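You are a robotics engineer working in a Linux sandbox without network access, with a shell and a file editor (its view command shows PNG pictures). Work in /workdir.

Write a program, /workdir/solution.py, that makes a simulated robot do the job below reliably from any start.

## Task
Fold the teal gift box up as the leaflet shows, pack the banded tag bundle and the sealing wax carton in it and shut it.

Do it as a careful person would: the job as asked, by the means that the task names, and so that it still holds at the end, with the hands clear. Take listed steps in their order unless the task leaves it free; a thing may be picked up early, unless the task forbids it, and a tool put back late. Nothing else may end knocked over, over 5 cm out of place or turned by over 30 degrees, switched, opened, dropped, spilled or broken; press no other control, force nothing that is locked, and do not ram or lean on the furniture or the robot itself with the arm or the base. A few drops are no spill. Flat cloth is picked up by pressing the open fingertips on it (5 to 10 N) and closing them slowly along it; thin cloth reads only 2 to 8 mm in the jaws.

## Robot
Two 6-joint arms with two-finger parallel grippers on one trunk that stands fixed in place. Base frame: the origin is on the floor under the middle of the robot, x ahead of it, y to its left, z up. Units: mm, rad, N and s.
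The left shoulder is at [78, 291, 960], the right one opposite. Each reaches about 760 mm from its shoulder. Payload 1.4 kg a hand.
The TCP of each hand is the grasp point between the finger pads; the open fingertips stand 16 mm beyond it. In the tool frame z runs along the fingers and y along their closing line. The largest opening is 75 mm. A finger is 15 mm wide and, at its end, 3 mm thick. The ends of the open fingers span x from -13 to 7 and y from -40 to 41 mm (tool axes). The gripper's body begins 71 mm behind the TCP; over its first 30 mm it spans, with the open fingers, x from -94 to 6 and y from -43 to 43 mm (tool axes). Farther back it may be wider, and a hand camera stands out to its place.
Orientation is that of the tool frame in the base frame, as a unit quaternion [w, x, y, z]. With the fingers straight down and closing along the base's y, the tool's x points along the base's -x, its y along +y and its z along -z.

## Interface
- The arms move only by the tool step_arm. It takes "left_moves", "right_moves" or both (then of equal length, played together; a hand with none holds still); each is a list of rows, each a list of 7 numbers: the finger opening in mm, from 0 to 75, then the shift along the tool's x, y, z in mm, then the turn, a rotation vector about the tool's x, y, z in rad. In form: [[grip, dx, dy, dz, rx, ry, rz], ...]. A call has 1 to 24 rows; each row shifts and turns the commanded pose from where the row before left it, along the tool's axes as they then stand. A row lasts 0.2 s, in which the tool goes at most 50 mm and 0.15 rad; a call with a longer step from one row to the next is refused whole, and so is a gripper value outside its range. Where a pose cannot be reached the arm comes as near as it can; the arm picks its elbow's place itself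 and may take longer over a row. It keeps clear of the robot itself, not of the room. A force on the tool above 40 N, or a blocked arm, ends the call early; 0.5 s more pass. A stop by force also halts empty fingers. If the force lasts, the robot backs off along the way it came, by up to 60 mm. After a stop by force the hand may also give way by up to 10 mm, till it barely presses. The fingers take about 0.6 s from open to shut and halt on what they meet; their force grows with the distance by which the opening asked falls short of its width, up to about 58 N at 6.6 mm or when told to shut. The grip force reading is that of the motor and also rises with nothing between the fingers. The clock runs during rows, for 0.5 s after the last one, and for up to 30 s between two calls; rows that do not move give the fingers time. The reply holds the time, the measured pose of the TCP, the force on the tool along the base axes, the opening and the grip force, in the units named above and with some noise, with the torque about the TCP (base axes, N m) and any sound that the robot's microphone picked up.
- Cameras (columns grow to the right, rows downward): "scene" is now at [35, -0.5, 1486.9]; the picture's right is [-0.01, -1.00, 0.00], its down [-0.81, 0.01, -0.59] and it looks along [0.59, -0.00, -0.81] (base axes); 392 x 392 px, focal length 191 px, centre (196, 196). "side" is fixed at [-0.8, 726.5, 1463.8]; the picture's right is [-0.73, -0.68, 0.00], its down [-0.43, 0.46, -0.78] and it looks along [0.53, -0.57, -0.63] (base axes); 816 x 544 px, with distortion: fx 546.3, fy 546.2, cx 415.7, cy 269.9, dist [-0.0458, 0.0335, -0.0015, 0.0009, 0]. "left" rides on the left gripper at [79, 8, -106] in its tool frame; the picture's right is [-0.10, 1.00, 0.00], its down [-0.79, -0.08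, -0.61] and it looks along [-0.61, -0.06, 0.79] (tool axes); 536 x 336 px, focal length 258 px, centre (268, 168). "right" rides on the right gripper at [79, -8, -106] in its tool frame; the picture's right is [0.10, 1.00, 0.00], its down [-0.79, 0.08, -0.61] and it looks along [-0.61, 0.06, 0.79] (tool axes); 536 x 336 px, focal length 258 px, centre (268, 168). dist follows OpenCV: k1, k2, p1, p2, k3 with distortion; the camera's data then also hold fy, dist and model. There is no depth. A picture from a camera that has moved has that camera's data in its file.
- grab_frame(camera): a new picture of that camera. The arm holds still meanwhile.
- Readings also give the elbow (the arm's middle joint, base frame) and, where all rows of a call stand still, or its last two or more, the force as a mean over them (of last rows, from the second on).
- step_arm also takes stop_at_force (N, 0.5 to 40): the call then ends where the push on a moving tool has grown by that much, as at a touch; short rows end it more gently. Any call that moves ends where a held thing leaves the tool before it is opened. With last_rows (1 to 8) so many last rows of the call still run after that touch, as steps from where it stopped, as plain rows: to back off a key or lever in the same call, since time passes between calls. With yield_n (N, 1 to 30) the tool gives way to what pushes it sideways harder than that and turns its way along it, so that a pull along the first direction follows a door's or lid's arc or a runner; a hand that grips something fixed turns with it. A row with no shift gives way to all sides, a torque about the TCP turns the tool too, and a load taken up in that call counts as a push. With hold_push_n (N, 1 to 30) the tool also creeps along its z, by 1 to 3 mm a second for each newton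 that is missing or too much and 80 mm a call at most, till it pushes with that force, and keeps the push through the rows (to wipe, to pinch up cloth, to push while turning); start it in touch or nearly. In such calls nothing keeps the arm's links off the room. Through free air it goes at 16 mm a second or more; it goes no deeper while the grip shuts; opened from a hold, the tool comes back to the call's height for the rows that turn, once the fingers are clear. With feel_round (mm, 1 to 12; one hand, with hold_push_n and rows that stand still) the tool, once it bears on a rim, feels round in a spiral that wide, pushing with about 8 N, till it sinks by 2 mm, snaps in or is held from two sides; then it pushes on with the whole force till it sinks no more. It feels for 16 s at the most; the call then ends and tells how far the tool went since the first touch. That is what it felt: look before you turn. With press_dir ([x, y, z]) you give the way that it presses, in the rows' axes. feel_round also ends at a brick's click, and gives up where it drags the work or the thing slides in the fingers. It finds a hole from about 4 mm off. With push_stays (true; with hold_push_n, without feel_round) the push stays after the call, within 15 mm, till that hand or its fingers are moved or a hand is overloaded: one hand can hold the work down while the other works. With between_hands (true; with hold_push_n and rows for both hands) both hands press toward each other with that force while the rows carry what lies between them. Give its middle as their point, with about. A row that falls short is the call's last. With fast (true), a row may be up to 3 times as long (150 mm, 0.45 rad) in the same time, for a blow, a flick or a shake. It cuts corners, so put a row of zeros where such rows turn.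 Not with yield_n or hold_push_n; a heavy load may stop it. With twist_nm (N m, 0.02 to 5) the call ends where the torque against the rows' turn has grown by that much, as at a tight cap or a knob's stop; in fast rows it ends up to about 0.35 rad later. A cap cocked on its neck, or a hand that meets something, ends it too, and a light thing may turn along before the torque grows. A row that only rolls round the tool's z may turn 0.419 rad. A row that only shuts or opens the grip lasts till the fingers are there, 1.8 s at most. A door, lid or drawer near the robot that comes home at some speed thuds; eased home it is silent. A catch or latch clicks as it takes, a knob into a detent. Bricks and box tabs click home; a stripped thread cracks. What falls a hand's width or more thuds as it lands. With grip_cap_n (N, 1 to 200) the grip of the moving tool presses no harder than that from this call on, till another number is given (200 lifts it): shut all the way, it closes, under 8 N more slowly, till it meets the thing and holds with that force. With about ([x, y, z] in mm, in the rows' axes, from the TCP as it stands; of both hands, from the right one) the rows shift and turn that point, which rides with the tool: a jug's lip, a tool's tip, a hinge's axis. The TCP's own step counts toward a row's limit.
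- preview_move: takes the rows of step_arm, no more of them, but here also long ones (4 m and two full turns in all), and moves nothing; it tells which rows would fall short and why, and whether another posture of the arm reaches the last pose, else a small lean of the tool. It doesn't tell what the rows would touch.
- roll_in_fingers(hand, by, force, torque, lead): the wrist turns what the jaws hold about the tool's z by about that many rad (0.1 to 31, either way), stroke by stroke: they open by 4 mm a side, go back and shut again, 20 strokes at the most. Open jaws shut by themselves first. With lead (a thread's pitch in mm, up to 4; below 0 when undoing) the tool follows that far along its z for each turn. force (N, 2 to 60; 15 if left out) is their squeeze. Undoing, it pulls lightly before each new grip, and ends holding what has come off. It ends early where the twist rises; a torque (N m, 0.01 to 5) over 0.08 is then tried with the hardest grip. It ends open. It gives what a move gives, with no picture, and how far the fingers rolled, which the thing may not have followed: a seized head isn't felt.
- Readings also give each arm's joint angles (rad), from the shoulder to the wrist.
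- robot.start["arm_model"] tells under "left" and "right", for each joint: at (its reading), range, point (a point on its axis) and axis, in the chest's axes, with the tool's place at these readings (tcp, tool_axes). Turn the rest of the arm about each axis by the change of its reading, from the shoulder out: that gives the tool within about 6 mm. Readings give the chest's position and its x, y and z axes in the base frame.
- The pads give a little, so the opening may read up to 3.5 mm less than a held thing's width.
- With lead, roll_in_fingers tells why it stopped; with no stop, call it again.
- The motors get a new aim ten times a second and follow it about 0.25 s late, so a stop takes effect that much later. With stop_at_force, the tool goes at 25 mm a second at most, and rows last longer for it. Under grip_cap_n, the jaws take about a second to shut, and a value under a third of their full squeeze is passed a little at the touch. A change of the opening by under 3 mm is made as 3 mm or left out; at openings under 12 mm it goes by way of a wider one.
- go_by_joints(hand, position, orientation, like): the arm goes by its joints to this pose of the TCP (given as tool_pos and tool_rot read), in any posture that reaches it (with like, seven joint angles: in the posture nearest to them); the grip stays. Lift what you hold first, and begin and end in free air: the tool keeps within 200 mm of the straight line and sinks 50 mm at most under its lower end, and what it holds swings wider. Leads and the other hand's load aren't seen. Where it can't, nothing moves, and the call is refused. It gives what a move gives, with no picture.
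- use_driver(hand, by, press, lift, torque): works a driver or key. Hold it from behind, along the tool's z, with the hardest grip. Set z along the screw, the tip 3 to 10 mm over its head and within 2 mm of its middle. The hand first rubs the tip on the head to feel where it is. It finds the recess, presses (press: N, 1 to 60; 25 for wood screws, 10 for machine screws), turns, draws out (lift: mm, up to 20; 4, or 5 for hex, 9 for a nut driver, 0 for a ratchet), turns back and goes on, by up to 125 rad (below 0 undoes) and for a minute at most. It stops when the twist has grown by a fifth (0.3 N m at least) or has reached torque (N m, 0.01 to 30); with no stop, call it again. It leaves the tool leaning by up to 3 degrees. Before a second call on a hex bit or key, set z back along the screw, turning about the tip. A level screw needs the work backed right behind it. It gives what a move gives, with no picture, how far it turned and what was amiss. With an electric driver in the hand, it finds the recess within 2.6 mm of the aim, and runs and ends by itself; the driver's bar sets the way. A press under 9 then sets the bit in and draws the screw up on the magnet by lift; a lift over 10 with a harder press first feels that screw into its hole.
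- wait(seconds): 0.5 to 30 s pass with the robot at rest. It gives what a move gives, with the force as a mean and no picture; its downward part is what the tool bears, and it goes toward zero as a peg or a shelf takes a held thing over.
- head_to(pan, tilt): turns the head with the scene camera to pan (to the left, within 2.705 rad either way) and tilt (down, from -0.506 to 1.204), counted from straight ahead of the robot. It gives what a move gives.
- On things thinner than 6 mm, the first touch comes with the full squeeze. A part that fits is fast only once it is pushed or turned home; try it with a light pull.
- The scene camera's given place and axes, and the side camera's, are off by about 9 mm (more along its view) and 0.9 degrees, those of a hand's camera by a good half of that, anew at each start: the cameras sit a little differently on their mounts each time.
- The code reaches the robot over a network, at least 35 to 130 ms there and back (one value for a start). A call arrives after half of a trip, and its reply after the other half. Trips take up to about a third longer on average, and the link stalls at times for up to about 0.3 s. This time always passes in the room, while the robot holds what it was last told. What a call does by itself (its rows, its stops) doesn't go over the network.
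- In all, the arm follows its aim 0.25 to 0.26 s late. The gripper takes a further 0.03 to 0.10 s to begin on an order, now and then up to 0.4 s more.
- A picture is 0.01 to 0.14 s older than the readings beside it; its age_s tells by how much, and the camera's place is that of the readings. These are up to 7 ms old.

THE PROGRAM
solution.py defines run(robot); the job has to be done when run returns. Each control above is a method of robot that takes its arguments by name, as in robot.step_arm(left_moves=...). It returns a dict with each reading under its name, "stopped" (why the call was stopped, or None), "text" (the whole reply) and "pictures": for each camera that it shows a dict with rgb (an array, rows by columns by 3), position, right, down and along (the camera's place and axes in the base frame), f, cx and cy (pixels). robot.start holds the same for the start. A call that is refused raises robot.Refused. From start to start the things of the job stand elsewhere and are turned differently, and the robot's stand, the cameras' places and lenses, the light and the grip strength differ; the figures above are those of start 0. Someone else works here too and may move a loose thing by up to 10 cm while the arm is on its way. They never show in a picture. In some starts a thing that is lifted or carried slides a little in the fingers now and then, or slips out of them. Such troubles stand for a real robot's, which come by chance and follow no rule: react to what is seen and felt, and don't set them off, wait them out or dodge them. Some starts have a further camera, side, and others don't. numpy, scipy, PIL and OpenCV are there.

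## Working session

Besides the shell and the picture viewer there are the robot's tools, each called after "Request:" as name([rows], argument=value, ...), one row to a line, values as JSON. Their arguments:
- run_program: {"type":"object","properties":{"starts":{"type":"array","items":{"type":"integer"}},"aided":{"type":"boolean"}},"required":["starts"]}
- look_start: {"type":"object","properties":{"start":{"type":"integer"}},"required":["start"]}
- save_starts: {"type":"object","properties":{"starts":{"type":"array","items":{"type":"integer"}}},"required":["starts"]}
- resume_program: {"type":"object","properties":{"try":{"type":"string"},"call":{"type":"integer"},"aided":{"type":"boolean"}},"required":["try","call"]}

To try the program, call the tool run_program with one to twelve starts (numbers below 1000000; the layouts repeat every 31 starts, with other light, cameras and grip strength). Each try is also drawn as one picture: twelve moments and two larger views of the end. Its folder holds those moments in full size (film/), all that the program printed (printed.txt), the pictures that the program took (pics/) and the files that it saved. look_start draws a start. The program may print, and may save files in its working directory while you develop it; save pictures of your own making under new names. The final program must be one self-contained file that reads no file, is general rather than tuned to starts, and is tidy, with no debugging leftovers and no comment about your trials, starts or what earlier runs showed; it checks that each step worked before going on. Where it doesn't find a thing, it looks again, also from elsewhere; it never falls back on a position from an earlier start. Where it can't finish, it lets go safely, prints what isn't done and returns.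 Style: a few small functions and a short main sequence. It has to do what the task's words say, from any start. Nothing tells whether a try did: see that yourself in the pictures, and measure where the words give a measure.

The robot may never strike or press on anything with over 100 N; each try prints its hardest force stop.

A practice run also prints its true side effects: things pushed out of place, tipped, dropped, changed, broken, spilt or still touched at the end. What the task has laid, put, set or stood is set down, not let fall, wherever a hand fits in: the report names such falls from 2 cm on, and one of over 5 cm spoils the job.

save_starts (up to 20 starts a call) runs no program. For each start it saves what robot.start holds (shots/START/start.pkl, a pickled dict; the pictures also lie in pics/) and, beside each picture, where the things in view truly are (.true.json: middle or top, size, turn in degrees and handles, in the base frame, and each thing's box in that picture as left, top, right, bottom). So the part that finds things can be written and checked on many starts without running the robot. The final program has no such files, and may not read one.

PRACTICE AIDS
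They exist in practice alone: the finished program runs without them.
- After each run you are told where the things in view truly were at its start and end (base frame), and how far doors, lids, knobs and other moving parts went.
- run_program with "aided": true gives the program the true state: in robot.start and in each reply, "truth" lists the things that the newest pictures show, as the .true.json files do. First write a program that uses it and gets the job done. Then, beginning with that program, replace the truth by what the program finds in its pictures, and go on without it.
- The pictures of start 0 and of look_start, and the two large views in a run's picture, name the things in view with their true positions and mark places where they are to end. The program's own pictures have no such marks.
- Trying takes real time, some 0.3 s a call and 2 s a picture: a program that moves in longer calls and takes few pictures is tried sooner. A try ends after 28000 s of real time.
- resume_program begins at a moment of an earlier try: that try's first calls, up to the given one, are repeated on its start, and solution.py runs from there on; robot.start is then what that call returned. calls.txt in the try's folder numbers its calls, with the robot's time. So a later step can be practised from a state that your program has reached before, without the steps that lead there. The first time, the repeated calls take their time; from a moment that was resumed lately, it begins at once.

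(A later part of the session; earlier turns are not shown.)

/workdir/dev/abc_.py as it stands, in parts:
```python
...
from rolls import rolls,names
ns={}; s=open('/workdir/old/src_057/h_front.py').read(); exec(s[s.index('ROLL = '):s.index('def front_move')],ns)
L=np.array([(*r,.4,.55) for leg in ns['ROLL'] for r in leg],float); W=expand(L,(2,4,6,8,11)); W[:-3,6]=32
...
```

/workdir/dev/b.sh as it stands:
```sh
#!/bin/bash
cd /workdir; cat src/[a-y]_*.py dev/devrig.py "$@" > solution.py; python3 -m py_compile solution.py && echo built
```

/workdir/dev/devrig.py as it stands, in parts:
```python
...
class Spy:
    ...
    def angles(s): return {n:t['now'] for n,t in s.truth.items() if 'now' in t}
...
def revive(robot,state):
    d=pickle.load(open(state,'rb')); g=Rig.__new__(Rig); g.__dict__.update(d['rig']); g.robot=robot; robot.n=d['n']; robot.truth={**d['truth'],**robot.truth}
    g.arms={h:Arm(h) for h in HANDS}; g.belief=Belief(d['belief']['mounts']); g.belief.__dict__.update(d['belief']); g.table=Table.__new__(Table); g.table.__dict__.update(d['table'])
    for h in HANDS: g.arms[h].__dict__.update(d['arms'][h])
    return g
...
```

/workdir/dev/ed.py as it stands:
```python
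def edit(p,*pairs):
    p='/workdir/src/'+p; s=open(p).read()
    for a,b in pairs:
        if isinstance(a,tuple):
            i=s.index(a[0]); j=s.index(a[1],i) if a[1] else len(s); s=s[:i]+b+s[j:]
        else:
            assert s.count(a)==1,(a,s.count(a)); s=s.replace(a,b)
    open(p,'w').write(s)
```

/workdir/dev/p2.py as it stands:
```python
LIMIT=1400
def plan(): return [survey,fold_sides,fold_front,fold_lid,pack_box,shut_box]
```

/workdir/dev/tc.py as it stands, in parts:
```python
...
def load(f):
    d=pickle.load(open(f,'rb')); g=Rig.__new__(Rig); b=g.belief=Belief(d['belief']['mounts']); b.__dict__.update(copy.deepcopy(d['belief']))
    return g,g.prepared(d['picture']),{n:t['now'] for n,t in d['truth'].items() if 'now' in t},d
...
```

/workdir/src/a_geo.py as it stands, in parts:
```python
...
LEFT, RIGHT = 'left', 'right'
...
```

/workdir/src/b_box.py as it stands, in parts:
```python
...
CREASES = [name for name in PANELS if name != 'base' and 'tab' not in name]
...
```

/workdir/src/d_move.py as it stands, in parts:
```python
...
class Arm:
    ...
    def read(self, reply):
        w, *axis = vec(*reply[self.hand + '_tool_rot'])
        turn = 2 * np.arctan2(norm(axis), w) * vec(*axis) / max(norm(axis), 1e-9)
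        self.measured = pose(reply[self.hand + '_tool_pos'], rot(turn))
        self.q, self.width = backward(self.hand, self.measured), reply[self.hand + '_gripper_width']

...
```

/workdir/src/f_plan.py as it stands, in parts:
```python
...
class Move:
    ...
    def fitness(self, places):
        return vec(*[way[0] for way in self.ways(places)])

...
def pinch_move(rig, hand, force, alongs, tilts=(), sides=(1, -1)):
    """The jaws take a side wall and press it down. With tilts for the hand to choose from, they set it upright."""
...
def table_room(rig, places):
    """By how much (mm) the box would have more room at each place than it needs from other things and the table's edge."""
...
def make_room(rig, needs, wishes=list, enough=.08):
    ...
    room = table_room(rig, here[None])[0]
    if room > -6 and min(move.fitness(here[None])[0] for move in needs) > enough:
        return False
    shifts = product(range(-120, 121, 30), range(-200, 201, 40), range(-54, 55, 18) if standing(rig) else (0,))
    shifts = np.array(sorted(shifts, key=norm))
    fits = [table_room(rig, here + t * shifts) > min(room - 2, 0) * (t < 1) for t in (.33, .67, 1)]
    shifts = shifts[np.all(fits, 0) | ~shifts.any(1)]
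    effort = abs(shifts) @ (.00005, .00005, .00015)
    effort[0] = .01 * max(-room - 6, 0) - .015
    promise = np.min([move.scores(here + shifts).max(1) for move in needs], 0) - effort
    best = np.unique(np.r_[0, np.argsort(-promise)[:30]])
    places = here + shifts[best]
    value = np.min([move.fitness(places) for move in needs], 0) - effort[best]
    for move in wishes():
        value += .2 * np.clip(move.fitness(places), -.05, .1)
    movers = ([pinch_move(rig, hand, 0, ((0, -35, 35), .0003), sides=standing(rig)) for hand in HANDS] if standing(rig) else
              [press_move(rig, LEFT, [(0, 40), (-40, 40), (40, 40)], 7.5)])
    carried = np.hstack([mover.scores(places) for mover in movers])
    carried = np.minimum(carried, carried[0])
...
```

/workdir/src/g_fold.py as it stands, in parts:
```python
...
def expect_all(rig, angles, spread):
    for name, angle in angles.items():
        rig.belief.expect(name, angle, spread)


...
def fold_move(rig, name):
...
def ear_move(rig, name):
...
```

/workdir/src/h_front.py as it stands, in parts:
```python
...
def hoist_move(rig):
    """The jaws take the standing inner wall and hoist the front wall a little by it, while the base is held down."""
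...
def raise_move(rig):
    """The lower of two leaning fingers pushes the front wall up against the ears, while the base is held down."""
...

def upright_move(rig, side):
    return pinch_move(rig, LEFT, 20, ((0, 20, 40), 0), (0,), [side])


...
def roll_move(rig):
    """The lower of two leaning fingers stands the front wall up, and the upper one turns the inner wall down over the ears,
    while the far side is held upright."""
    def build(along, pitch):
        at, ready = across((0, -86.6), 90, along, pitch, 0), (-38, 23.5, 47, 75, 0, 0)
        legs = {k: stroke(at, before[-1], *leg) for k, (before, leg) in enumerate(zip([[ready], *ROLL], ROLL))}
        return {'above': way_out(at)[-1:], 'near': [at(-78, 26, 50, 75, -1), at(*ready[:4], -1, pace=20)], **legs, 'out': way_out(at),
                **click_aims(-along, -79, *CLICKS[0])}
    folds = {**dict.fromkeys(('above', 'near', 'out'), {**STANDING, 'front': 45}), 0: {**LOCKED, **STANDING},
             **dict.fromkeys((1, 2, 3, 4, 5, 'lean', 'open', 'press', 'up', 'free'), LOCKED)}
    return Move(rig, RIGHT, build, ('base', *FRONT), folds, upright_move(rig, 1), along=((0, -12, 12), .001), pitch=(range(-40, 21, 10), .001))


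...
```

```bash
cd /workdir; cat src/j_shut.py
```

```text
# ---------------------------------------------------------------- the lid

def lid_frames(rig, back, lid, **others):
    return panel_frames({**rig.belief.angles(), 'back': back, 'lid': lid, **others})


def slope(rig):
    """How far the lid is from lying flat on the box."""
    return 180 - rig.belief.angles()['back'] - rig.belief.angles()['lid']


def lift_move(rig):
    """The jaws take the flap and swing the lid up, and with it the back wall, whose crease is the softer; a side wall is held down."""
    def build(pitch, flip):
        at, angles = across((0, 0), 90, 0, pitch, flip), rig.belief.angles()

        def on_flap(back, width, radius=14, grip=None):
            lid = angles['lid'] + max(back - angles['back'], 0) / 6
            _, v, z = apply(lid_frames(rig, back, lid)['flap'], (0, 300.6 + radius, 0))
            return at(v, z, min(back + lid + angles['flap'] - 90, 25), width, pace=30, grip=grip)
        rest, swing = angles['back'], [on_flap(back, 3, grip=0) for back in (12, 26, 40, 56) if back > angles['back'] + 5]
        return dict(above=[on_flap(rest, 36, 75)], down=[on_flap(rest, 36)], grip=still(on_flap(rest, 3, grip=0), 5), swing=swing + still(swing[-1], 11),
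                    free=[on_flap(40, 3, grip=0), on_flap(20, 3, grip=0), on_flap(20, 40), on_flap(20, 40), on_flap(20, 40, 75)])
    return Move(rig, LEFT, build, ('flap', 'lid'), {'swing': {'back': 56, 'lid': 9}, 'free': {'back': 20}},
                pinch_move(rig, RIGHT, 12, ((20, 0, -20, 40), .0002)), pitch=PITCHES, flip=FLIPS)


def lift_lid(rig):
    """Creases the back wall, so that the lid stands far enough off the table for a finger to get under it."""
    for _ in range(4):
        if 180 - slope(rig) > 8:
            return
        make_room(rig, [lift_move(rig)], lambda: lid_moves(rig), 0)
        move = lift_move(rig)
        move.begin()
        move.do('above', 'down', grip_cap_n=200)
        move.do('grip', grip_cap_n=25)
        if rig.arms[LEFT].width < 8.5:
            move.do('swing', 'free', brace=.01) or move.let_go()
        else:
            rig.go({LEFT: move.aims['down'] * 2 + move.aims['above']})
        move.holder.let_go()
        rig.belief.expect('back', 17, 8)
        rig.belief.loosen(('lid', 'flap'), 4)
        sight(rig, LEFT, 5, 2.5)
    raise Trouble("the back wall's crease does not stay folded")


def sweep_move(rig):
    """A finger slips under the lid and pushes it up till the back wall stands. Then the jaws open:
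    the upper finger folds the lid over till the lower one meets the back wall."""
    def build(pitch, flip):
        at, (back, lid) = across((0, 86.6), -90, 0, pitch, flip), (rig.belief.angles()[name] for name in ('back', 'lid'))

        def under(back, lid, reach, force):
            aim, _ = touching(lid_frames(rig, back, lid), 'lid', (0, 137.6 + reach), at(0, 0, 48, 0).axes, drop=np.clip((65 - back - lid) * .6, 0, 22))
            return aim.but(push=force * vec(0, -sin(back + lid), cos(back + lid)), pace=20)
        if back + lid < 70:
            first = under(max(back, 8), lid, 140, 0)
            stages = dict(above=[first.eased(0, 40, 25)], near=[first.eased(0, 25, 0), first], swing=[
                under(rise, lid + rise / 11, reach, force) for rise, reach, force in ((28, 135, 0), (48, 110, .5), (68, 75, 1.5), (90, 46, 3)) if rise > back + 5])
            stages['swing'] += stroke(at, (2, 97, 48, 0, 3, 0), *[(-44, 42, 50, 72, 3, 1)] * 3)
        else:
            x = -51 * cos(back) - 50 * cos(back + lid) - 62
            stages = dict(above=[at(x - 30, 80, 50, 72, -1)], near=[at(x, 42, 50, 72, -1)], swing=stroke(at, (x, 42, 50, 72, 0, 0), (x / 2, 42, 50, 72, 2, 1)))
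        force = 11 if lid < 20 else 4
        fold = stroke(at, (-40, 42, 50, 72, 3, 1), (-30, 44, 50, 72, force, force / 2), (-1.4, 44, 50, 72, .7 * force + 2, 4),
                      (-1.4, 43, 44, 64, 6, 4), (-1.4, 42, 35, 54, 4, 4))
        return dict(stages, fold=fold + still(fold[-1], 12), hold=[at(-1.4, 42, 35, 54, -1, (.5, -3.5))],
                    down=stroke(at, (-1.4, 42, 35, 54, 0, 3.5), (-1.4, 42, 24, 48, 0, 6)), home=[at(-1.4, 42, 16, 46, -1, (.5, -7.5))],
                    free=[at(-6, 46, 20, 50, -1), at(-30, 60, 35, 60, -1), at(-110, 60, 45, 60, -1), at(-130, 90, 45, 60, -1)])
    folds = {'swing': {'back': 90, 'lid': 10}, **{stage: {'back': 90, 'lid': lid} for stage, lid in (('fold', 66), ('hold', 66), ('down', 80), ('home', 90), ('free', 90))}}
    return Move(rig, LEFT, build, ('back', 'lid', 'flap'), folds, backstop(rig), pitch=(range(-45, 46, 15), .002), flip=FLIPS)


def backstop(rig):
    """Two open fingertips stand against the front wall."""
    def build(flip, lean, toward):
        aim, _ = touching(panel_frames(rig.belief.angles()), 'front', (0, -126), hand_axes(180 * flip, lean, 90 + toward), 66)
        return dict(above=[aim.eased(0, -16, 50)], down=[aim.eased(0, -14, 0)], hold=[aim.shifted(0, -1, 0).but(pace=8)],
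                    free=[aim.eased(0, -22, 4), aim.eased(0, -50, 70)])
    return Move(rig, RIGHT, build, FRONT, flip=FLIPS, lean=((45, 52), 0), toward=((0, -15, 15, -30, 30), .003))


def tuck_move(rig, start=None):
    """A shut finger bends the flap in till it lies flat on the finger, upright, and leads it down behind the front wall.
    Then it presses the lid home."""
    def build(flip, pitch):
        at, rest, high = across((0, 0), 90, 0, pitch, flip), rig.belief.angles()['flap'], start or np.clip(slope(rig), 17, 40)

        def on_flap(rise, flap, force, tilt=14):
            aim, back = touching(lid_frames(rig, 89, 91 - rise, flap=flap), 'flap', (0, 332), at(0, 0, tilt, 0).axes)
            hinge = vec(0, 86.6, 52.4) - aim.place
            return aim.but(push=hinge / norm(hinge) * force, pace=8), back
        first, back = on_flap(high, rest, 0, 30)
        bend = [on_flap(high, rest + t * (90 + high - rest), 7 * t, 30 - 16 * t)[0] for t in (.25, .5, .75, 1)]
        down = [on_flap(rise, 90 + rise, 8.5)[0] for rise in np.linspace(high, 12, 4)]
        home = Aim((0, -55, 55), first.axes, 0, push=(0, 0, -9), pace=8)
        return dict(above=[on_flap(high, rest, 0, 42)[0].eased(0, -45, 15)], bend=[first.eased(*10 * back), first, *bend, *still(down[0], 3)],
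                    down=down[1:] + still(down[-1], 2), over=[down[-1].eased(0, 0, 1), down[-1].eased(0, -12, 6), down[-1].eased(0, -16, 45)],
                    home=[home.eased(0, 0, 40), *landing(home), *still(home, 12)], free=[home.eased(), home.eased(0, -60, 75)])
    folds = {stage: {'back': 89, 'lid': lid} for stage, lid in (('above', 66), ('bend', 66), ('down', 80), ('over', 85), ('home', 90), ('free', 90))}
    return Move(rig, RIGHT, build, ('lid', 'flap'), folds, flip=FLIPS, pitch=(range(-40, 41, 10), .002))


def lid_moves(rig):
    return [sweep_move(rig), tuck_move(rig, 24)]


def lower_lid(rig, sweep):
    """Swings the lid over till it stands a little open under the left finger; tells whether it got there."""
    sweep.begin()
    done = all(sweep.do(*stages, brace=.7, grip_cap_n=200) and sweep.lag(stages[-1]) < 18 for stages in (('above', 'near', 'swing'), ('fold', 'hold')))
    if not done:
        sweep.let_go()
    sweep.holder.let_go()
    rig.belief.expect('back', *(89, 3) if done else (45, 15))
    rig.belief.expect('lid', *(66, 9) if done else (20, 20))
    return done


def tuck_in(rig, sweep):
    tuck = tuck_move(rig)
    tuck.choose()
    tuck.come()
    for _ in range(5):
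        tuck.rebuild()
        tuck.do('above')
        rig.belief.unsettle(4, 2)
        if not (rig.look(RIGHT) or rig.look('scene')) or 19 < slope(rig) < 32:
            break
        change = np.clip(.5 * (slope(rig) - 25), -8, 8)
        for stage in ('hold', 'down', 'home'):
            sweep.aims[stage] = [aim.shifted(0, 0, -change) for aim in sweep.aims[stage]]
        sweep.do('hold', 'hold', 'hold')
        rig.belief.expect('lid', rig.belief.angles()['lid'] + change, 7)
    tuck.rebuild()
    tuck.holder, sweep.landed = sweep, rig.off_aim(LEFT, sweep.aims['hold'][-1])
    tuck.do('above', 'bend', brace=.6)
    tuck.do('down', brace=.6, meanwhile='down')
    tuck.do('over', 'home', brace=.6, meanwhile='home')
    tuck.let_go()
    sweep.let_go()


def shut(rig):
    for _ in range(5):
        lift_lid(rig)
        make_room(rig, lid_moves(rig), enough=.02)
        sweep = sweep_move(rig)
        if lower_lid(rig, sweep):
            tuck_in(rig, sweep)
            rig.take(rig.robot.wait(seconds=2))
            expect_all(rig, {'near wing': 92, 'far wing': 92, 'flap': 90}, 4)
            rig.belief.expect('back', 85, 7)
            rig.belief.expect('lid', 78, 15)
        search(rig, rig.belief.place.copy(), (42, 42, 12))
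        if slope(rig) < 8:
            return
        rig.belief.expect('flap', 68, 8)
        rig.look('scene')
    raise Trouble('the lid does not stay shut')
```

```bash
cd /workdir; grep -n "SHIFT\|^==\|pair" runs/061_start23/log.txt | cut -c1-110 | sed -n '1,75p' | grep -v "> press_move\|> pinch_move" | head -60
```

```text
1:== survey
3:  > view_move r le0 ne120 s0.08 c0.05 pair0.08
5:  > view_move r le5 ne120 s0.07 c0.05 pair0.07
7:  > view_move r le0 ne40 s0.11 c0.02 pair0.11
9:  > view_move l le5 ne0 s0.12 c0.01 pair0.12
11:  > view_move l le0 ne0 s0.14 c0.00 pair0.14
13:  > view_move l le0 ne80 s0.09 c0.03 pair0.09
15:  > view_move l le5 ne40 s0.10 c0.02 pair0.10
19:== fold inner
21:31 38s SHIFT [529 97 20] -> [499 297 20] 
26:39 54s SHIFT [474 269 2] -> [499 297 20] 
29:  > fold_move l al-25 pi0 fl1 le0 s0.12 c0.01 pair0.12
35:  > fold_move l al-25 pi0 fl1 le0 s0.13 c0.01 pair0.13
40:  > fold_move l al-25 pi0 fl1 le0 s0.13 c0.01 pair0.13
46:== fold near
48:60 98s SHIFT [497 304 -1] -> [467 304 -1] 
52:  > fold_move l al-35 pi0 fl0 le8 s-0.09 c0.13 pair-0.09
61:  > fold_move l al0 pi0 fl0 le8 s-0.04 c0.11 pair-0.04
66:  > fold_move l al0 pi0 fl0 le15 s-0.04 c0.12 pair-0.04
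72:87 150s SHIFT [461 304 -1] -> [521 504 -1] 
77:92 161s SHIFT [495 462 -23] -> [521 504 -1] 
83:  > fold_move l al0 pi-20 fl0 le0 s-0.00 c0.13 pair-0.00
89:108 187s SHIFT [515 503 -26] -> [455 423 -80] 
95:  > fold_move l al0 pi0 fl0 le0 s0.04 c0.10 pair0.04
100:== fold far
101:  > fold_move l al0 pi0 fl1 le0 s0.04 c0.10 pair0.04
107:  > fold_move l al0 pi0 fl1 le0 s0.04 c0.10 pair0.04
112:  > fold_move l al0 pi0 fl1 le0 s0.04 c0.10 pair0.04
117:  > fold_move l al0 pi0 fl1 le0 s0.05 c0.09 pair0.05
121:  > fold_move l al0 pi0 fl1 le0 s0.05 c0.09 pair0.05
126:== fold near
128:== fold_ears
130:147 283s SHIFT [454 429 -79] -> [454 229 -97] 
135:  > ear_move r fl0 ya-22 le-10 pi0 s0.06 c0.04 pair0.07
142:  > ear_move r fl1 ya-22 le-10 pi0 s-0.01 c0.06 pair0.02
152:  > ear_move r fl1 ya-22 le-10 pi0 s0.01 c0.09 pair0.04
160:197 406s SHIFT [462 242 -95] -> [432 242 -131] 
166:  > ear_move l fl0 ya22 le0 pi0 s0.11 c0.02 pair-0.25
```

```bash
cd /workdir; cat /tmp/ff.py | head -40; python3 - <<'EOF'
import pickle
T=pickle.load(open('/workdir/v/tables.pkl','rb'))
for k in range(31):
    TV,P,TH=T[k]
    print(k,[round(x) for x in P],[(n.split()[-1],[round(x) for x in t['centre'][:2]]) for n,t in TH.items() if 'teal' not in n])
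EOF
```

```text
import os; os.environ['OMP_NUM_THREADS']='1'; os.chdir('/tmp')
import glob
exec(''.join(open(f).read() for f in sorted(glob.glob('/workdir/src/[a-y]_*.py')))+open('/workdir/dev/devrig.py').read())
class R: truth={}
g=revive(R(),'/workdir/runs/061_start17/state277.pkl'); expect_all(g,LOCKED,1)
def top_press(rig):
    def build(along, roll, lean, toward):
        aim = Aim((along, -83.3, 56), hand_axes(roll, lean, heading+toward), 0, push=(0, 0, -22))
        return dict(above=[aim.eased(0, 0, 28)], down=[aim.eased()], hold=[aim], free=[aim.eased(0,0,28)])
    heading=bearing(rig,LEFT,0,-83)
    return Move(rig, LEFT, build, FRONT, along=((-80,-55,55,80),0), roll=((-30,0,30,150,180,210),0), lean=((5,20,35,48),.0006), toward=((-60,-30,0,30),0))
def pinch(rig,alongs):
    def build(**o):
        at=across((0,-83.3),90,**o); a=at(0,22,0,9)
        return dict(above=[a],hold=[a])
    return Move(rig,RIGHT,build,FRONT,holder=top_press(rig),along=(alongs,0),pitch=(range(-40,41,10),.001),flip=FLIPS)
P=np.array([(x,y,a) for a in (-36,-18,0,18,36) for x in (320,360,400,440,480) for y in (40,80,120,160,200)],float)
for alongs in ((0,),(-50,-25,0,25,50)):
    m=pinch(g,alongs); W=m.ways(P,12); print(alongs)
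    s=np.array([w[0] for w in W]).reshape(5,5,5)
    for i in range(5): print('  |  '.join(' '.join(f'{100*v:4.0f}' for v in s[k,i]) for k in range(5)))
    for j in np.argsort(-s.ravel())[:6]: print(P[j],round(W[j][0],2),m.options[W[j][1]],m.holder.options[W[j][2]])
s=np.max([m.fitness(P) for m in roll_moves(g)],0).reshape(5,5,5); s2=np.min([m.fitness(P) for m in roll_moves(g)],0).reshape(5,5,5)
for S_ in (s,s2):
  print('roll')
  for i in range(5): print('  |  '.join(' '.join(f'{100*v:4.0f}' for v in S_[k,i]) for k in range(5)))
0 [514, 206, -12] [('bundle', [687, -248]), ('carton', [644, -157])]
1 [469, 156, -18] [('bundle', [564, -96]), ('carton', [494, -167])]
2 [405, 108, 20] [('bundle', [461, -191]), ('carton', [453, -291])]
3 [401, 239, 25] [('bundle', [555, -130]), ('carton', [495, -210])]
4 [391, 225, 9] [('bundle', [605, -25]), ('carton', [533, -95])]
5 [473, 230, 36] [('bundle', [375, -126]), ('carton', [449, -194])]
6 [328, 229, -9] [('bundle', [405, -114]), ('carton', [348, -197])]
7 [467, 165, 30] [('bundle', [579, -235]), ('carton', [581, -135])]
8 [466, 173, 24] [('bundle', [377, -291]), ('carton', [390, -192]), ('board', [384, -242])]
9 [405, 114, 23] [('bundle', [328, -292]), ('carton', [341, -193]), ('board', [334, -242])]
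10 [361, 55, -22] [('bundle', [513, -303]), ('carton', [537, -206]), ('board', [525, -254])]
11 [500, 232, 0] [('bundle', [496, -69]), ('carton', [464, -164])]
12 [441, 180, 9] [('bundle', [447, -126]), ('carton', [348, -142])]
13 [400, 137, 10] [('bundle', [536, -221]), ('carton', [531, -121])]
14 [498, 112, 6] [('bundle', [751, -150]), ('carton', [653, -127])]
15 [468, 163, -5] [('bundle', [485, -157]), ('carton', [547, -234])]
16 [516, 263, 17] [('bundle', [566, -94]), ('carton', [542, 3])]
17 [434, 144, -17] [('bundle', [632, -139]), ('carton', [543, -184])]
18 [464, 134, -9] [('bundle', [511, -158]), ('carton', [536, -255]), ('board', [524, -207])]
19 [486, 168, 39] [('bundle', [586, -178]), ('carton', [668, -235])]
20 [363, 293, 32] [('bundle', [547, -63]), ('carton', [512, -157])]
21 [526, 118, 3] [('bundle', [595, -272]), ('carton', [498, -297]), ('board', [546, -285])]
22 [422, 75, -7] [('bundle', [502, -235]), ('carton', [588, -185])]
23 [549, 102, 20] [('bundle', [604, -312]), ('carton', [585, -214])]
24 [383, 142, 36] [('bundle', [478, -210]), ('carton', [424, -294]), ('board', [451, -252])]
25 [545, 130, 24] [('bundle', [557, -242]), ('carton', [606, -329])]
26 [534, 167, 22] [('bundle', [604, -166]), ('carton', [506, -149])]
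27 [532, 119, 34] [('bundle', [654, -155]), ('carton', [554, -168])]
28 [402, 126, -26] [('bundle', [479, -286]), ('carton', [551, -217]), ('board', [515, -252])]
29 [439, 69, 7] [('bundle', [380, -225]), ('carton', [463, -281]), ('board', [422, -253])]
30 [402, 182, 14] [('bundle', [471, -174]), ('carton', [536, -98])]
```

```bash
cd /workdir; grep -n "MARK" runs/061_start23/log.txt runs/061_start11/log.txt| cut -c1-100; cat > /tmp/g1.py <<'EOF'
import os,sys; os.environ['OMP_NUM_THREADS']='1'; os.chdir('/tmp')
import glob
exec(''.join(open(f).read() for f in sorted(glob.glob('/workdir/src/[a-y]_*.py')))+open('/workdir/dev/devrig.py').read())
class R: truth={}
f=sorted(glob.glob('/workdir/runs/061_start23/state*.pkl'),key=lambda s:int(s.split('state')[-1][:-4]))
g=revive(R(),f[1]); print(g.belief.place, {k:round(v) for k,v in g.belief.angles().items() if abs(v)>5})
X=range(340,581,30); Y=range(20,381,40); A=(-20,0,20,40)
P=np.array([(x,y,a) for a in A for x in X for y in Y],float)
def show(name,s):
    s=s.reshape(len(A),len(X),len(Y)); print(name,'  y=',list(Y),'yaw',A)
    for i,x in enumerate(X): print(x,' |'.join(''.join(f'{v:4.0f}' for v in s[k,i]) for k in range(len(A))))
show('room',np.clip(table_room(g,P),-99,99))
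show('near',np.clip(100*fold_move(g,'near').fitness(P),-99,99))
show('far',np.clip(100*fold_move(g,'far').fitness(P),-99,99))
m=fold_move(g,'near')
for o,c in zip(m.options,m.costs):
    if o['along']==0 and o['pitch']==0: print(o,round(c,3))
EOF
python3 /tmp/g1.py
```

```text
runs/061_start23/log.txt:18:31 38s MARK survey 
runs/061_start23/log.txt:45:60 98s MARK fold 
runs/061_start23/log.txt:99:122 215s MARK fold 
runs/061_start23/log.txt:125:147 283s MARK fold 
runs/061_start23/log.txt:127:147 283s MARK fold 
runs/061_start11/log.txt:18:31 37s MARK survey 
runs/061_start11/log.txt:48:63 102s MARK fold 
[497.05792681 304.1833412   -0.7184209 ] {'top': 5, 'inner': 29}
room   y= [20, 60, 100, 140, 180, 220, 260, 300, 340, 380] yaw (-20, 0, 20, 40)
340  -99 -99 -99 -99 -99 -99 -99 -99 -99 -99 | -99 -99 -99 -99 -99 -99 -99 -99 -99 -99 | -99 -99 -99 -99 -99 -99 -99 -99 -99 -99 | -99 -99 -99 -99 -99 -99 -99 -99 -99 -99
370  -99 -99 -99 -99 -99 -99 -99 -99 -99 -99 | -99 -99 -97 -95 -93 -91 -89 -87 -85 -83 | -99 -99 -99 -99 -99 -99 -99 -99 -99 -99 | -99 -99 -99 -99 -99 -99 -99 -99 -99 -99
400  -94 -92 -90 -88 -86 -84 -82 -80 -78 -76 | -71 -69 -67 -65 -63 -61 -59 -57 -55 -53 | -89 -87 -85 -83 -81 -79 -77 -75 -73 -71 | -99 -99 -99 -99 -99 -99 -99 -99 -99 -99
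430  -64 -62 -60 -58 -56 -54 -52 -50 -48 -46 | -41 -39 -37 -35 -33 -31 -29 -27 -25 -23 | -59 -57 -55 -53 -51 -49 -47 -45 -43 -41 | -99 -99 -99 -99 -99 -99 -99 -99 -99 -99
460  -34 -32 -30 -28 -26 -24 -22 -20 -18 -16 | -11  -9  -7  -5  -3  -1   1   3   5   7 | -29 -27 -25 -23 -21 -19 -17 -15 -13 -11 | -96 -94 -92 -90 -88 -86 -84 -82 -80 -78
490   -6  -2   0   2   4   6   8  10  12  14 |  -7  21  23  25  27  29  31  33  35  37 |   0   3   5   7   9  11  13  15  17  19 | -66 -64 -62 -60 -58 -56 -54 -52 -50 -48
520  -12  22  30  32  34  36  38  40  42  44 | -12  28  53  55  57  59  61  63  65  67 | -12  24  35  37  39  41  43  45  47  49 | -36 -34 -32 -30 -28 -26 -24 -22 -20 -18
550  -12  17  36  40  53  66  68  70  72  74 | -12  23  63  85  87  89  91  93  95  97 | -12  20  59  67  68  71  73  68  68  68 | -12  -4  -2   0   2   4   6   8  10  12
580  -12   6   6  13  26  38  38  52  62  81 | -12  26  64  73  73  73  73  73  73  73 | -12  16  43  39  38  43  43  38  38  38 | -12  18  25  30  30  26  25  25  25  39
near   y= [20, 60, 100, 140, 180, 220, 260, 300, 340, 380] yaw (-20, 0, 20, 40)
340  -99 -99 -99 -99 -99 -99 -99 -99 -99 -99 | -99 -99 -99 -99 -99 -99 -99 -99 -99 -99 | -99 -99 -99 -99 -99 -99 -99 -99 -99 -99 | -99 -99 -99 -99 -99 -99 -99 -99 -99 -99
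370  -99 -99 -99 -99 -99 -99 -99 -99 -99 -99 | -99 -99 -99 -99 -99 -99 -99 -99 -99 -99 | -99 -99 -99 -99 -99 -99 -99 -99 -99 -99 | -99 -99 -99 -99 -99 -99 -99 -99 -99 -99
400  -99 -99 -99 -99 -99 -99 -99 -99 -99 -94 | -99 -99 -99 -99 -99 -99 -99 -99 -99 -99 | -99 -99 -99 -99 -99 -99 -99 -99 -99 -99 | -96 -91 -85 -80 -75 -70 -65 -61 -56 -51
430  -66 -60 -55 -50 -44 -39 -34 -29 -25 -20 | -99 -99 -99 -94 -89 -84 -79 -74 -69 -64 | -84 -75 -70 -65 -59 -54 -49 -44 -39 -34 | -25 -19 -11  -8  -9  -9 -10 -15 -20 -25
460   -8  -8  -9  -8  -7  -6  -6  -6  -7  -8 | -36 -31 -25 -20 -15 -10  -8  -7  -6  -5 | -13 -11  -7  -6  -7  -7  -6  -5  -5  -5 | -11  -9 -11 -16 -21 -26 -21 -16 -11  -9
490  -15 -12 -11 -16 -21 -26 -31 -36 -41 -44 | -16 -16 -17 -19 -24 -29 -34 -39 -44 -49 | -11  -8  -9 -12 -17 -22 -27 -32 -37 -42 | -25 -22 -15 -12  -9  -8  -7  -6  -5  -4
520  -99 -71 -59 -14  -7  -6  -5  -7  -6  -5 | -57 -52 -52 -54 -54 -49 -44 -38 -33 -28 | -56 -38 -31 -24 -19 -13 -12 -10  -7  -6 | -12  -8  -6  -6  -3  -2  -1   0  -1  -1
550  -99 -99 -99 -90 -19  -6  -3  -2  -2  -4 | -17 -13 -12 -10  -9 -11 -14 -23 -12  -9 | -19 -13  -9  -7  -6  -5  -4  -2  -4  -9 |  -9  -6  -5  -3  -2  -2  -2  -2  -2  -3
580  -99 -99 -99 -99 -99 -48 -12  -5  -5  -6 | -99 -95 -83 -81 -83 -93 -99 -99 -96 -74 | -99 -45 -11  -6  -6  -8  -6  -6 -15 -68 | -10  -7  -6  -6  -4  -3  -3  -5  -5  -6
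far   y= [20, 60, 100, 140, 180, 220, 260, 300, 340, 380] yaw (-20, 0, 20, 40)
340    2   3   4   4   4   4   4   4   4   4 |   2   4   4   4   4   4   4   4   4   4 |   4   4   4   4   4   4   4   4   4   4 |   2   3   3   3   3   3   4   4   4   4
370   -7   2   3   4   4   4   4   4   4   4 |  -1   2   3   4   4   4   4   4   4   4 |   2   4   4   4   4   4   4   4   4   4 |   4   4   4   4   4   4   4   4   4   4
400  -95 -70  -7   3   3   4   4   4   4   4 |  -5  -2   2   3   3   4   4   4   4   4 |  -1   2   2   3   4   4   4   4   4   4 |   2   4   4   4   4   4   4   4   4   4
430  -95 -95 -94 -94  -4   3   3   3   3   3 |  -5  -4  -2   1   3   3   3   3   3   3 |  -5  -2  -1   2   2   2   3   3   3   3 |  -1   2   2   3   4   4   4   3   3   3
460  -96 -95 -95 -94 -94 -52  -5   1   2   2 | -95 -95 -66 -54 -54 -56 -94 -68 -43 -24 | -13  -5  -5  -4  -2   1   1  -0  -9 -94 |  -2  -1  -1  -0   2   2   2   1   1   1
490  -96 -96 -95 -95 -95 -94 -94 -52  -8  -4 | -96 -95 -95 -95 -95 -95 -94 -94 -94 -94 | -95 -68 -26  -9  -4  -5 -12 -94 -94 -95 |  -5  -5  -4  -2  -2  -2  -3  -5  -2  -6
520  -97 -96 -96 -96 -95 -95 -95 -95 -95 -95 | -96 -96 -96 -96 -95 -95 -95 -95 -95 -95 | -96 -64 -24 -32 -80 -95 -95 -95 -95 -95 | -48 -11  -6  -5  -5  -6 -12  -8 -10 -95
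550  -97 -97 -96 -96 -96 -96 -95 -95 -95 -95 | -97 -97 -96 -96 -96 -96 -96 -96 -96 -96 | -96 -96 -96 -96 -96 -96 -96 -96 -96 -96 | -96 -96 -95 -95 -95 -70 -30 -35 -95 -96
580  -98 -97 -97 -97 -96 -96 -96 -96 -96 -96 | -97 -97 -97 -97 -96 -96 -96 -96 -96 -96 | -97 -97 -97 -96 -96 -96 -96 -96 -96 -96 | -96 -96 -96 -96 -96 -76 -96 -96 -96 -96
{'along': 0, 'pitch': 0, 'flip': 0, 'less': 0} 0.096
{'along': 0, 'pitch': 0, 'flip': 0, 'less': 8} 0.112
{'along': 0, 'pitch': 0, 'flip': 0, 'less': 15} 0.123
{'along': 0, 'pitch': 0, 'flip': 1, 'less': 0} 0.096
{'along': 0, 'pitch': 0, 'flip': 1, 'less': 8} 0.112
{'along': 0, 'pitch': 0, 'flip': 1, 'less': 15} 0.123
```

```bash
cd /workdir; cat > /tmp/g2.py <<'EOF'
import os,sys; os.environ['OMP_NUM_THREADS']='1'; os.chdir('/tmp')
import glob
exec(''.join(open(f).read() for f in sorted(glob.glob('/workdir/src/[a-y]_*.py')))+open('/workdir/dev/devrig.py').read())
class R: truth={}
f=sorted(glob.glob('/workdir/runs/061_start23/state*.pkl'),key=lambda s:int(s.split('state')[-1][:-4]))
g=revive(R(),f[-1]); print(g.belief.place, {k:round(v) for k,v in g.belief.angles().items() if abs(v)>5})
X=range(400,521,30); Y=range(20,301,40); A=(-40,-20,0,20,40)
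P=np.array([(x,y,a) for a in A for x in X for y in Y],float)
def show(name,s):
    s=np.clip(s,-99,99).reshape(len(A),len(X),len(Y)); print(name,'  y=',list(Y),'yaw',A)
    for i,x in enumerate(X): print(x,' |'.join(''.join(f'{v:4.0f}' for v in s[k,i]) for k in range(len(A))))
show('room',table_room(g,P))
show('ears',100*np.min([ear_move(g,n).fitness(P) for n in CREASES if n.endswith(' ear')],0))
expect_all(g,{n:80 for n in CREASES if n.endswith(' ear')},1); expect_all(g,{'top':5,'inner':30},1)
show('top',100*fold_move(g,'top').fitness(P))
expect_all(g,{'top':30,'inner':40},1)
show('hoist',100*hoist_move(g).fitness(P))
expect_all(g,{'front':20},1)
show('raise',100*raise_move(g).fitness(P))
expect_all(g,{'front':45},1)
show('roll',100*roll_move(g).fitness(P))
show('near up',100*upright_move(g,-1).fitness(P))
show('near up 0',100*pinch_move(g, LEFT, 0, ((0, 20, 40), 0), (0,), [-1]).fitness(P))
EOF
python3 /tmp/g2.py
```

```text
[454.18949288 429.20835369 -79.4402767 ] {'inner': 28, 'far': 81, 'near': 81}
room   y= [20, 60, 100, 140, 180, 220, 260, 300] yaw (-40, -20, 0, 20, 40)
400  -99 -99 -97 -95 -93 -91 -89 -87 | -94 -92 -90 -88 -86 -84 -82 -80 | -71 -69 -67 -65 -63 -61 -59 -57 | -89 -87 -85 -83 -81 -79 -77 -75 | -99 -99 -99 -99 -99 -99 -99 -99
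430  -71 -69 -67 -65 -63 -61 -59 -57 | -64 -62 -60 -58 -56 -54 -52 -50 | -41 -39 -37 -35 -33 -31 -29 -27 | -59 -57 -55 -53 -51 -49 -47 -45 | -99 -99 -99 -99 -99 -99 -99 -99
460  -41 -39 -37 -35 -33 -31 -29 -27 | -34 -32 -30 -28 -26 -24 -22 -20 | -11  -9  -7  -5  -3  -1   1   3 | -29 -27 -25 -23 -21 -19 -17 -15 | -96 -94 -92 -90 -88 -86 -84 -82
490  -11  -9  -7  -5  -3  -1   1   3 |  -6  -2   0   2   4   6   8  10 |  -7  21  23  25  27  29  31  33 |  -0   3   5   7   9  11  13  15 | -66 -64 -62 -60 -58 -56 -54 -52
520  -12   8   8   8   8  11  31  33 | -12  22  30  32  34  36  38  40 | -12  28  53  55  57  59  61  63 | -12  24  35  37  39  41  43  45 | -36 -34 -32 -30 -28 -26 -24 -22
ears   y= [20, 60, 100, 140, 180, 220, 260, 300] yaw (-40, -20, 0, 20, 40)
400  -89 -63 -55 -47 -48 -65 -59 -66 | -34 -35 -36 -38 -40 -40 -41 -66 |  -3  -2  -3  -5  -6 -67 -66 -67 | -34 -27 -69 -86 -81 -76 -77 -75 | -99 -99 -99 -99 -99 -99 -99 -87
430  -80 -75 -25 -20 -19 -21 -66 -67 | -15  -4  -3 -10  -5  -4 -66 -67 |  -6  -4  -4  -8 -67 -66 -67 -67 | -29 -91 -87 -82 -78 -71 -69 -70 | -90 -96 -99 -98 -92 -88 -86 -84
460  -87 -81 -71 -71 -20 -10 -66 -67 | -71 -69 -50 -12  -6 -66 -66 -67 |  -9  -5  -7 -34 -67 -66 -67 -67 | -88 -87 -85 -90 -86 -78 -70 -68 | -93 -93 -93 -98 -90 -86 -80 -75
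490  -87 -80 -74 -70 -70 -70 -72 -74 | -76 -74 -72 -70 -67 -69 -70 -70 | -28 -75 -72 -67 -66 -67 -69 -70 | -89 -93 -95 -87 -81 -74 -68 -68 | -96 -95 -95 -99 -91 -89 -81 -71
520  -92 -91 -85 -80 -76 -78 -83 -84 | -83 -83 -81 -75 -75 -72 -71 -72 | -78 -75 -71 -71 -74 -87 -88 -88 | -90 -91 -89 -83 -77 -72 -68 -69 | -97 -95 -93 -97 -93 -82 -73 -69
top   y= [20, 60, 100, 140, 180, 220, 260, 300] yaw (-40, -20, 0, 20, 40)
400  -99 -99 -99 -99 -99 -99 -99 -99 | -55 -52 -47 -50 -55 -50 -45 -40 |  -8   3   4   4   5   5   6   7 | -24   6   8  12  13  13  13  13 | -88 -88   3  11  12  12  13  13
430  -66 -61 -55 -50 -45 -48 -53 -51 | -44 -39 -33 -27 -22 -17 -12  -7 |   5   8  10  11  12  12  12  12 | -66 -10   6   8  12  12  13  13 | -89 -88 -58   5  10  10  12  12
460  -45 -40 -34 -29 -23 -18 -23 -28 | -10   1   3   4   4   5   5   5 |  -6   5   8  10  12  13  13  13 | -89 -22  -1   6   8  11  12  13 | -89 -89 -88 -22   3   6   8  10
490  -17 -22 -25 -28 -23 -17 -12  -7 |   5   8   8  11  11  12  12  12 | -88   1   5   8  10  12  13  13 | -89 -36 -22   3   6   8   8  11 | -90 -89 -89 -88 -19  -1   6   6
520   -8   1   3   4   4   5   7   7 |   5   5   8   9  12  12  13  13 | -89 -11   5   5   8   8  10  12 | -89 -89 -33 -27   2   5   8   8 | -90 -89 -89 -89 -78 -19 -10   2
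hoist   y= [20, 60, 100, 140, 180, 220, 260, 300] yaw (-40, -20, 0, 20, 40)
400  -16 -15 -14 -14  -6  -7  -4  -6 | -17 -15 -14 -13  -6  -6  -3  -4 | -18 -18  -8  -7  -2  -4  -4  -5 | -19 -19 -12 -10  -9 -11  -6 -10 | -19 -18 -17 -15 -15 -15 -16 -13
430  -13 -12 -13 -14  -6  -0  -4 -51 | -14 -11  -5  -5  -6  -3  -3 -19 | -14  -4  -5  -1  -3  -3  -5  -5 | -13 -13  -8  -8  -9 -12 -10 -11 | -14 -14 -14 -17 -19 -20 -11 -17
460  -13 -12 -13  -6  -6  -1 -11 -68 | -16  -6  -5  -1  -2  -3  -4 -67 |  -7  -6   0  -2  -3  -4  -5  -5 | -16 -12  -8 -11 -10 -14  -8 -11 | -16 -17 -18 -19 -13 -18 -13 -68
490  -16 -16  -8  -6  -0  -1 -67 -68 | -16  -9  -2  -1  -2  -4  -3 -68 | -19 -13  -3  -3  -6  -4  -6  -6 | -22 -17  -9  -9 -13  -8 -11 -16 | -23 -19 -12 -13 -10 -14 -69 -68
520  -21 -10  -9  -7   1 -49 -68 -68 | -26 -12  -8 -10  -6  -5 -12 -68 | -72 -77 -18 -17  -6  -8 -10 -45 | -80 -33 -29 -15 -15 -11 -13 -68 | -74 -19 -15 -12 -43 -70 -68 -68
raise   y= [20, 60, 100, 140, 180, 220, 260, 300] yaw (-40, -20, 0, 20, 40)
400    5   3   3   2   1   1   0  -1 |   7   7   6   6   5   5   5   5 |   8   7   6   5   4   3   3   3 |   6   4   3   2  -2  -0  -2   2 |  -2  -4  -5  -6  -7 -10  -6  -6
430    5   4   6   5   4   3   3   2 |   7   6   7   7   6   6   5   5 |   7   8   7   6   5   4   4   3 |   5   3   3   3   1  -2  -2   0 |  -3  -4  -5  -6  -6  -6  -7  -7
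460    3   4   3   2   4   4   3   3 |   6   5   5   7   7   7   6   5 |   6   5   8   7   6   5   4   1 |   1   3   1  -1  -2  -0  -3  -3 |  -2  -4  -5  -6  -7  -7 -14 -24
490    3   2   1   2   1   0   0  -0 |   5   5   5   4   3   1   0  -0 |   5   5   4   3   3  -1   4   0 |  -1  -2   1   2  -0  -3  -3  -3 |  -6  -5  -6  -8 -14 -18 -66 -67
520   -2  -3   1   1  -0  -0  -0  -1 |   2   4   3   2   3   2   0  -4 |   3   2   3   2  -0  -1  -4  -4 |  -3  -2  -3  -4  -4  -3  -3  -4 | -78 -35 -32 -57 -67 -68 -67 -67
roll   y= [20, 60, 100, 140, 180, 220, 260, 300] yaw (-40, -20, 0, 20, 40)
400  -99 -99 -99 -99 -99 -99 -99 -99 | -37 -33 -32 -71 -69 -70 -72 -67 |  -0  -2  -3  -3 -17 -68 -66 -66 |   3   3   2   2   5  -3 -66 -68 |   2   2   2   1   0  -1 -26 -68
430  -99 -99 -99 -99 -99 -99 -99 -99 | -80 -86 -26 -80 -73 -74 -71 -68 |   2   2   2   1 -69 -66 -66 -66 |   2   2   2   2   2 -68 -67 -68 |   1   2   1  -1  -0  -4 -68 -68
460  -99 -99 -99 -99 -99 -99 -99 -99 | -88 -88 -99 -99 -90 -83 -78 -78 |  -4   1   4  -0 -67 -66 -67 -68 |   3   2   1   5   3 -67 -68 -69 |   1   0  -0  -1  -2 -22 -68 -68
490  -99 -99 -99 -99 -99 -99 -99 -99 | -95 -87 -99 -99 -99 -99 -92 -89 | -75 -57 -46 -79 -89 -88 -87 -88 |   1   1   5   2 -25 -68 -69 -70 |  -3  -2  -3  -5 -12 -69 -68 -69
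520  -99 -99 -99 -99 -99 -99 -99 -99 | -98 -99 -99 -99 -99 -99 -99 -99 | -79 -78 -75 -92 -91 -93 -92 -94 | -19   0  -1   1 -69 -70 -72 -90 | -73 -74 -73 -74 -72 -69 -69 -70
near up   y= [20, 60, 100, 140, 180, 220, 260, 300] yaw (-40, -20, 0, 20, 40)
400  -86 -81 -76 -71 -66 -61 -56 -51 | -99 -99 -99 -99 -99 -99 -99 -99 | -99 -99 -99 -99 -99 -99 -99 -99 | -99 -99 -99 -99 -99 -99 -99 -99 | -99 -99 -99 -99 -99 -99 -99 -99
430  -11  -6  -1   4   5   6   7   8 | -84 -79 -74 -69 -64 -59 -54 -49 | -99 -99 -99 -99 -99 -99 -99 -99 | -99 -99 -99 -99 -99 -99 -99 -96 | -95 -89 -84 -79 -74 -69 -64 -59
460   14  14  14  14  14  14  14  14 |  -9  -4   1   4   5   6   7   8 | -61 -56 -51 -46 -41 -37 -32 -27 | -57 -51 -46 -41 -36 -31 -26 -21 | -20 -14  -9  -4   1   4   5   6
490   13  14  14  14  14  14  14  14 |  13  13  13  13  14  14  14  14 |   6   7   8   9  10  10  11  12 |   6   7   9  10  11  12  13  14 |  10  11  13  14  14  14  14  14
520   13  13  14  14  14  14  14  14 |  13  13  13  13  14  14  14  14 |  13  14  14  14  14  13  13  13 |  13  14  14  14  14  14  14  14 |  11  13  14  14  14  14  14  14
near up 0   y= [20, 60, 100, 140, 180, 220, 260, 300] yaw (-40, -20, 0, 20, 40)
400   13  14  14  14  14  14  14  14 |  14  14  14  13  14  14  14  14 |  14  14  14  14  14  14  13  14 |  14  14  14  14  14  14  14  14 |  14  14  14  14  14  14  14  14
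430   13  14  14  14  14  14  14  14 |  14  14  13  13  14  14  14  14 |  14  14  14  14  14  14  13  13 |  14  14  14  14  14  14  14  14 |  14  14  14  14  14  14  14  14
460   14  14  14  14  14  14  14  14 |  14  14  13  13  14  14  14  14 |  14  14  14  14  14  14  13  13 |  14  14  14  14  14  14  14  14 |  13  14  14  14  14  14  14  14
490   13  14  14  14  14  14  14  14 |  13  13  13  13  14  14  14  14 |  14  14  14  14  14  14  13  13 |  13  14  14  14  14  14  14  14 |  13  13  14  14  14  14  14  14
520   13  13  14  14  14  14  14  14 |  13  13  13  13  14  14  14  14 |  13  14  14  14  14  13  13  13 |  13  14  14  14  14  14  14  14 |  11  13  14  14  14  14  14  14
```

```bash
cd /workdir; for s in 6 7 8 10 12 17 21 30; do echo "$s: $(grep -h "SHIFT\|^== " runs/061_start$s/log.txt | sed 's/.*SHIFT .*-> \(\[[^]]*\]\).*/\1/; s/^== //' | tr '\n' ' ' | cut -c1-700)"; done
```

```text
6: survey fold inner fold far [412 270 -10] fold near [417 223 29] fold far [413 175 -3] fold_ears [352 175 -20] [411 177 34] [351 182 -20] fold top fold_ears lock_front hoist_front [344 244 -10] hoist_front raise_front raise_front [373 130 -29] set_upright roll_over roll_over [408 161 21] roll_over roll_over roll_over [332 155 -16] roll_over roll_over roll_over 
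7: survey fold inner [388 321 31] [388 321 31] fold far [391 319 29] fold near [426 215 27] fold far [437 100 -8] fold_ears [406 225 30] [405 186 -25] fold top fold_ears lock_front hoist_front [346 191 -8] raise_front raise_front raise_front raise_front [390 84 -27] set_upright roll_over [389 110 -24] roll_over fold flap fold far wing fold near wing fold far wing pack fold flap fold far wing fold near wing fold far wing fold_ears shut lift_lid 
8: survey fold inner [405 326 24] fold far [423 318 22] [423 318 22] [423 318 22] fold near [413 160 38] fold far [428 133 -15] fold_ears [422 136 4] fold top fold_ears lock_front hoist_front raise_front [397 122 20] set_upright roll_over [456 106 1] roll_over [350 102 -17] roll_over roll_over [375 156 1] roll_over roll_over roll_over roll_over [431 123 8] roll_over 
10: survey fold inner [388 221 -22] [388 221 -22] fold far fold near [407 226 25] fold far [433 160 -9] fold_ears fold top fold_ears lock_front hoist_front raise_front [434 86 -10] set_upright roll_over roll_over roll_over roll_over roll_over roll_over [377 69 7] roll_over [349 138 -12] roll_over 
12: survey fold inner fold far fold near [431 156 44] fold far [435 166 -10] fold_ears [401 168 27] [401 168 -28] fold top fold_ears lock_front hoist_front [347 212 8] raise_front [382 174 7] set_upright roll_over roll_over fold flap fold far wing fold near wing [393 144 -6] fold far wing pack [366 53 -12] fold flap fold far wing fold near wing fold far wing fold_ears shut lift_lid lower_lid 
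17: survey fold inner fold near [467 352 -16] [467 352 -16] [445 341 -19] [434 334 -17] fold far fold near [418 152 -4] fold_ears fold top fold_ears lock_front hoist_front raise_front [447 118 14] set_upright roll_over roll_over roll_over [417 134 20] roll_over raise_front [423 138 15] set_upright roll_over roll_over roll_over roll_over roll_over 
21: survey fold inner [387 192 2] [387 192 2] fold far [384 208 -3] fold near [432 371 -38] fold far [413 162 -1] fold_ears fold top fold_ears lock_front hoist_front raise_front raise_front [413 94 17] set_upright roll_over roll_over raise_front [432 64 21] set_upright roll_over roll_over roll_over roll_over [462 48 12] roll_over roll_over 
30: survey fold inner fold far fold near [397 204 27] fold far [375 171 9] fold_ears [349 93 -27] [358 216 28] [360 94 -27] fold top [394 154 5] fold_ears lock_front hoist_front raise_front set_upright roll_over roll_over roll_over roll_over roll_over roll_over roll_over roll_over [367 136 9] roll_over [419 134 -6] roll_over 
```

```bash
cd /workdir; cat > /tmp/e2.py <<'EOF'
exec(open('/workdir/dev/ed.py').read())
edit('h_front.py',
 ("def upright_move(rig, side):\n    return pinch_move(rig, LEFT, 20,","def upright_move(rig, side, force=0):\n    return pinch_move(rig, LEFT, force,"),
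 ("upright_move(rig, 1)","upright_move(rig, 1, 20)"))
edit('f_plan.py',
 ("    effort[0] = .01 * max(-room - 6, 0) - .015\n",
  "    effort[0] = .01 * max(-room - 6, 0) - .015\n    effort += np.maximum(abs((here + shifts)[:, 1:] - (160, 5)) - (200, 42), 0) @ (.0005, .002)       # not far to the side, nor much turned\n"))
EOF
python3 /tmp/e2.py; bash dev/b.sh dev/p2.py; (python3 dev/fake.py 23 > /tmp/f23.txt & python3 dev/fake.py 25 > /tmp/f25.txt; wait); for s in 23 25; do cat /tmp/f$s.txt; grep -h "SHIFT\|^== \|GAP\|UNREACH\|TROUBLE\|DRAWN" /tmp/fake_start$s/log.txt | sed 's/.*SHIFT .*-> \(\[[^]]*\]\).*/\1/; s/^== //' | tr '\n' ' ' | cut -c1-1200; echo; done
```

```text
built
real 73 sim 882
survey fold inner [519 262 20] fold near [579 182 20] [549 262 20] [519 222 -34] fold far [489 342 -70] fold near [519 222 -16] fold_ears [519 102 -34] [519 182 20] [519 142 -16] fold top fold_ears lock_front hoist_front raise_front [519 142 20] set_upright roll_over click_home fold flap fold far wing fold near wing [549 62 20] [669 102 38] fold far wing pack [549 -18 2]    UNREACHABLE right -0.13 [0.47 1.33 0.24 1.25 1.25 -1.12]    UNREACHABLE right -0.13 [0.47 1.47 0.24 1.28 1.25 -1.12] fold flap fold far wing fold near wing fold far wing fold_ears [519 -18 -16] shut lift_lid [519 -18 2] lower_lid    GAP 38 

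real 84 sim 843
survey fold inner [455 330 24] fold far fold near [515 330 42] [485 330 24] fold far [455 130 -12] fold_ears [425 130 6] [455 90 -12] fold top fold_ears lock_front hoist_front [515 50 -12] raise_front [485 50 24] set_upright roll_over click_home fold flap fold far wing fold near wing [455 50 -12] fold far wing pack [455 -30 -12] fold flap fold far wing fold near wing fold far wing fold_ears shut lift_lid lower_lid 
```

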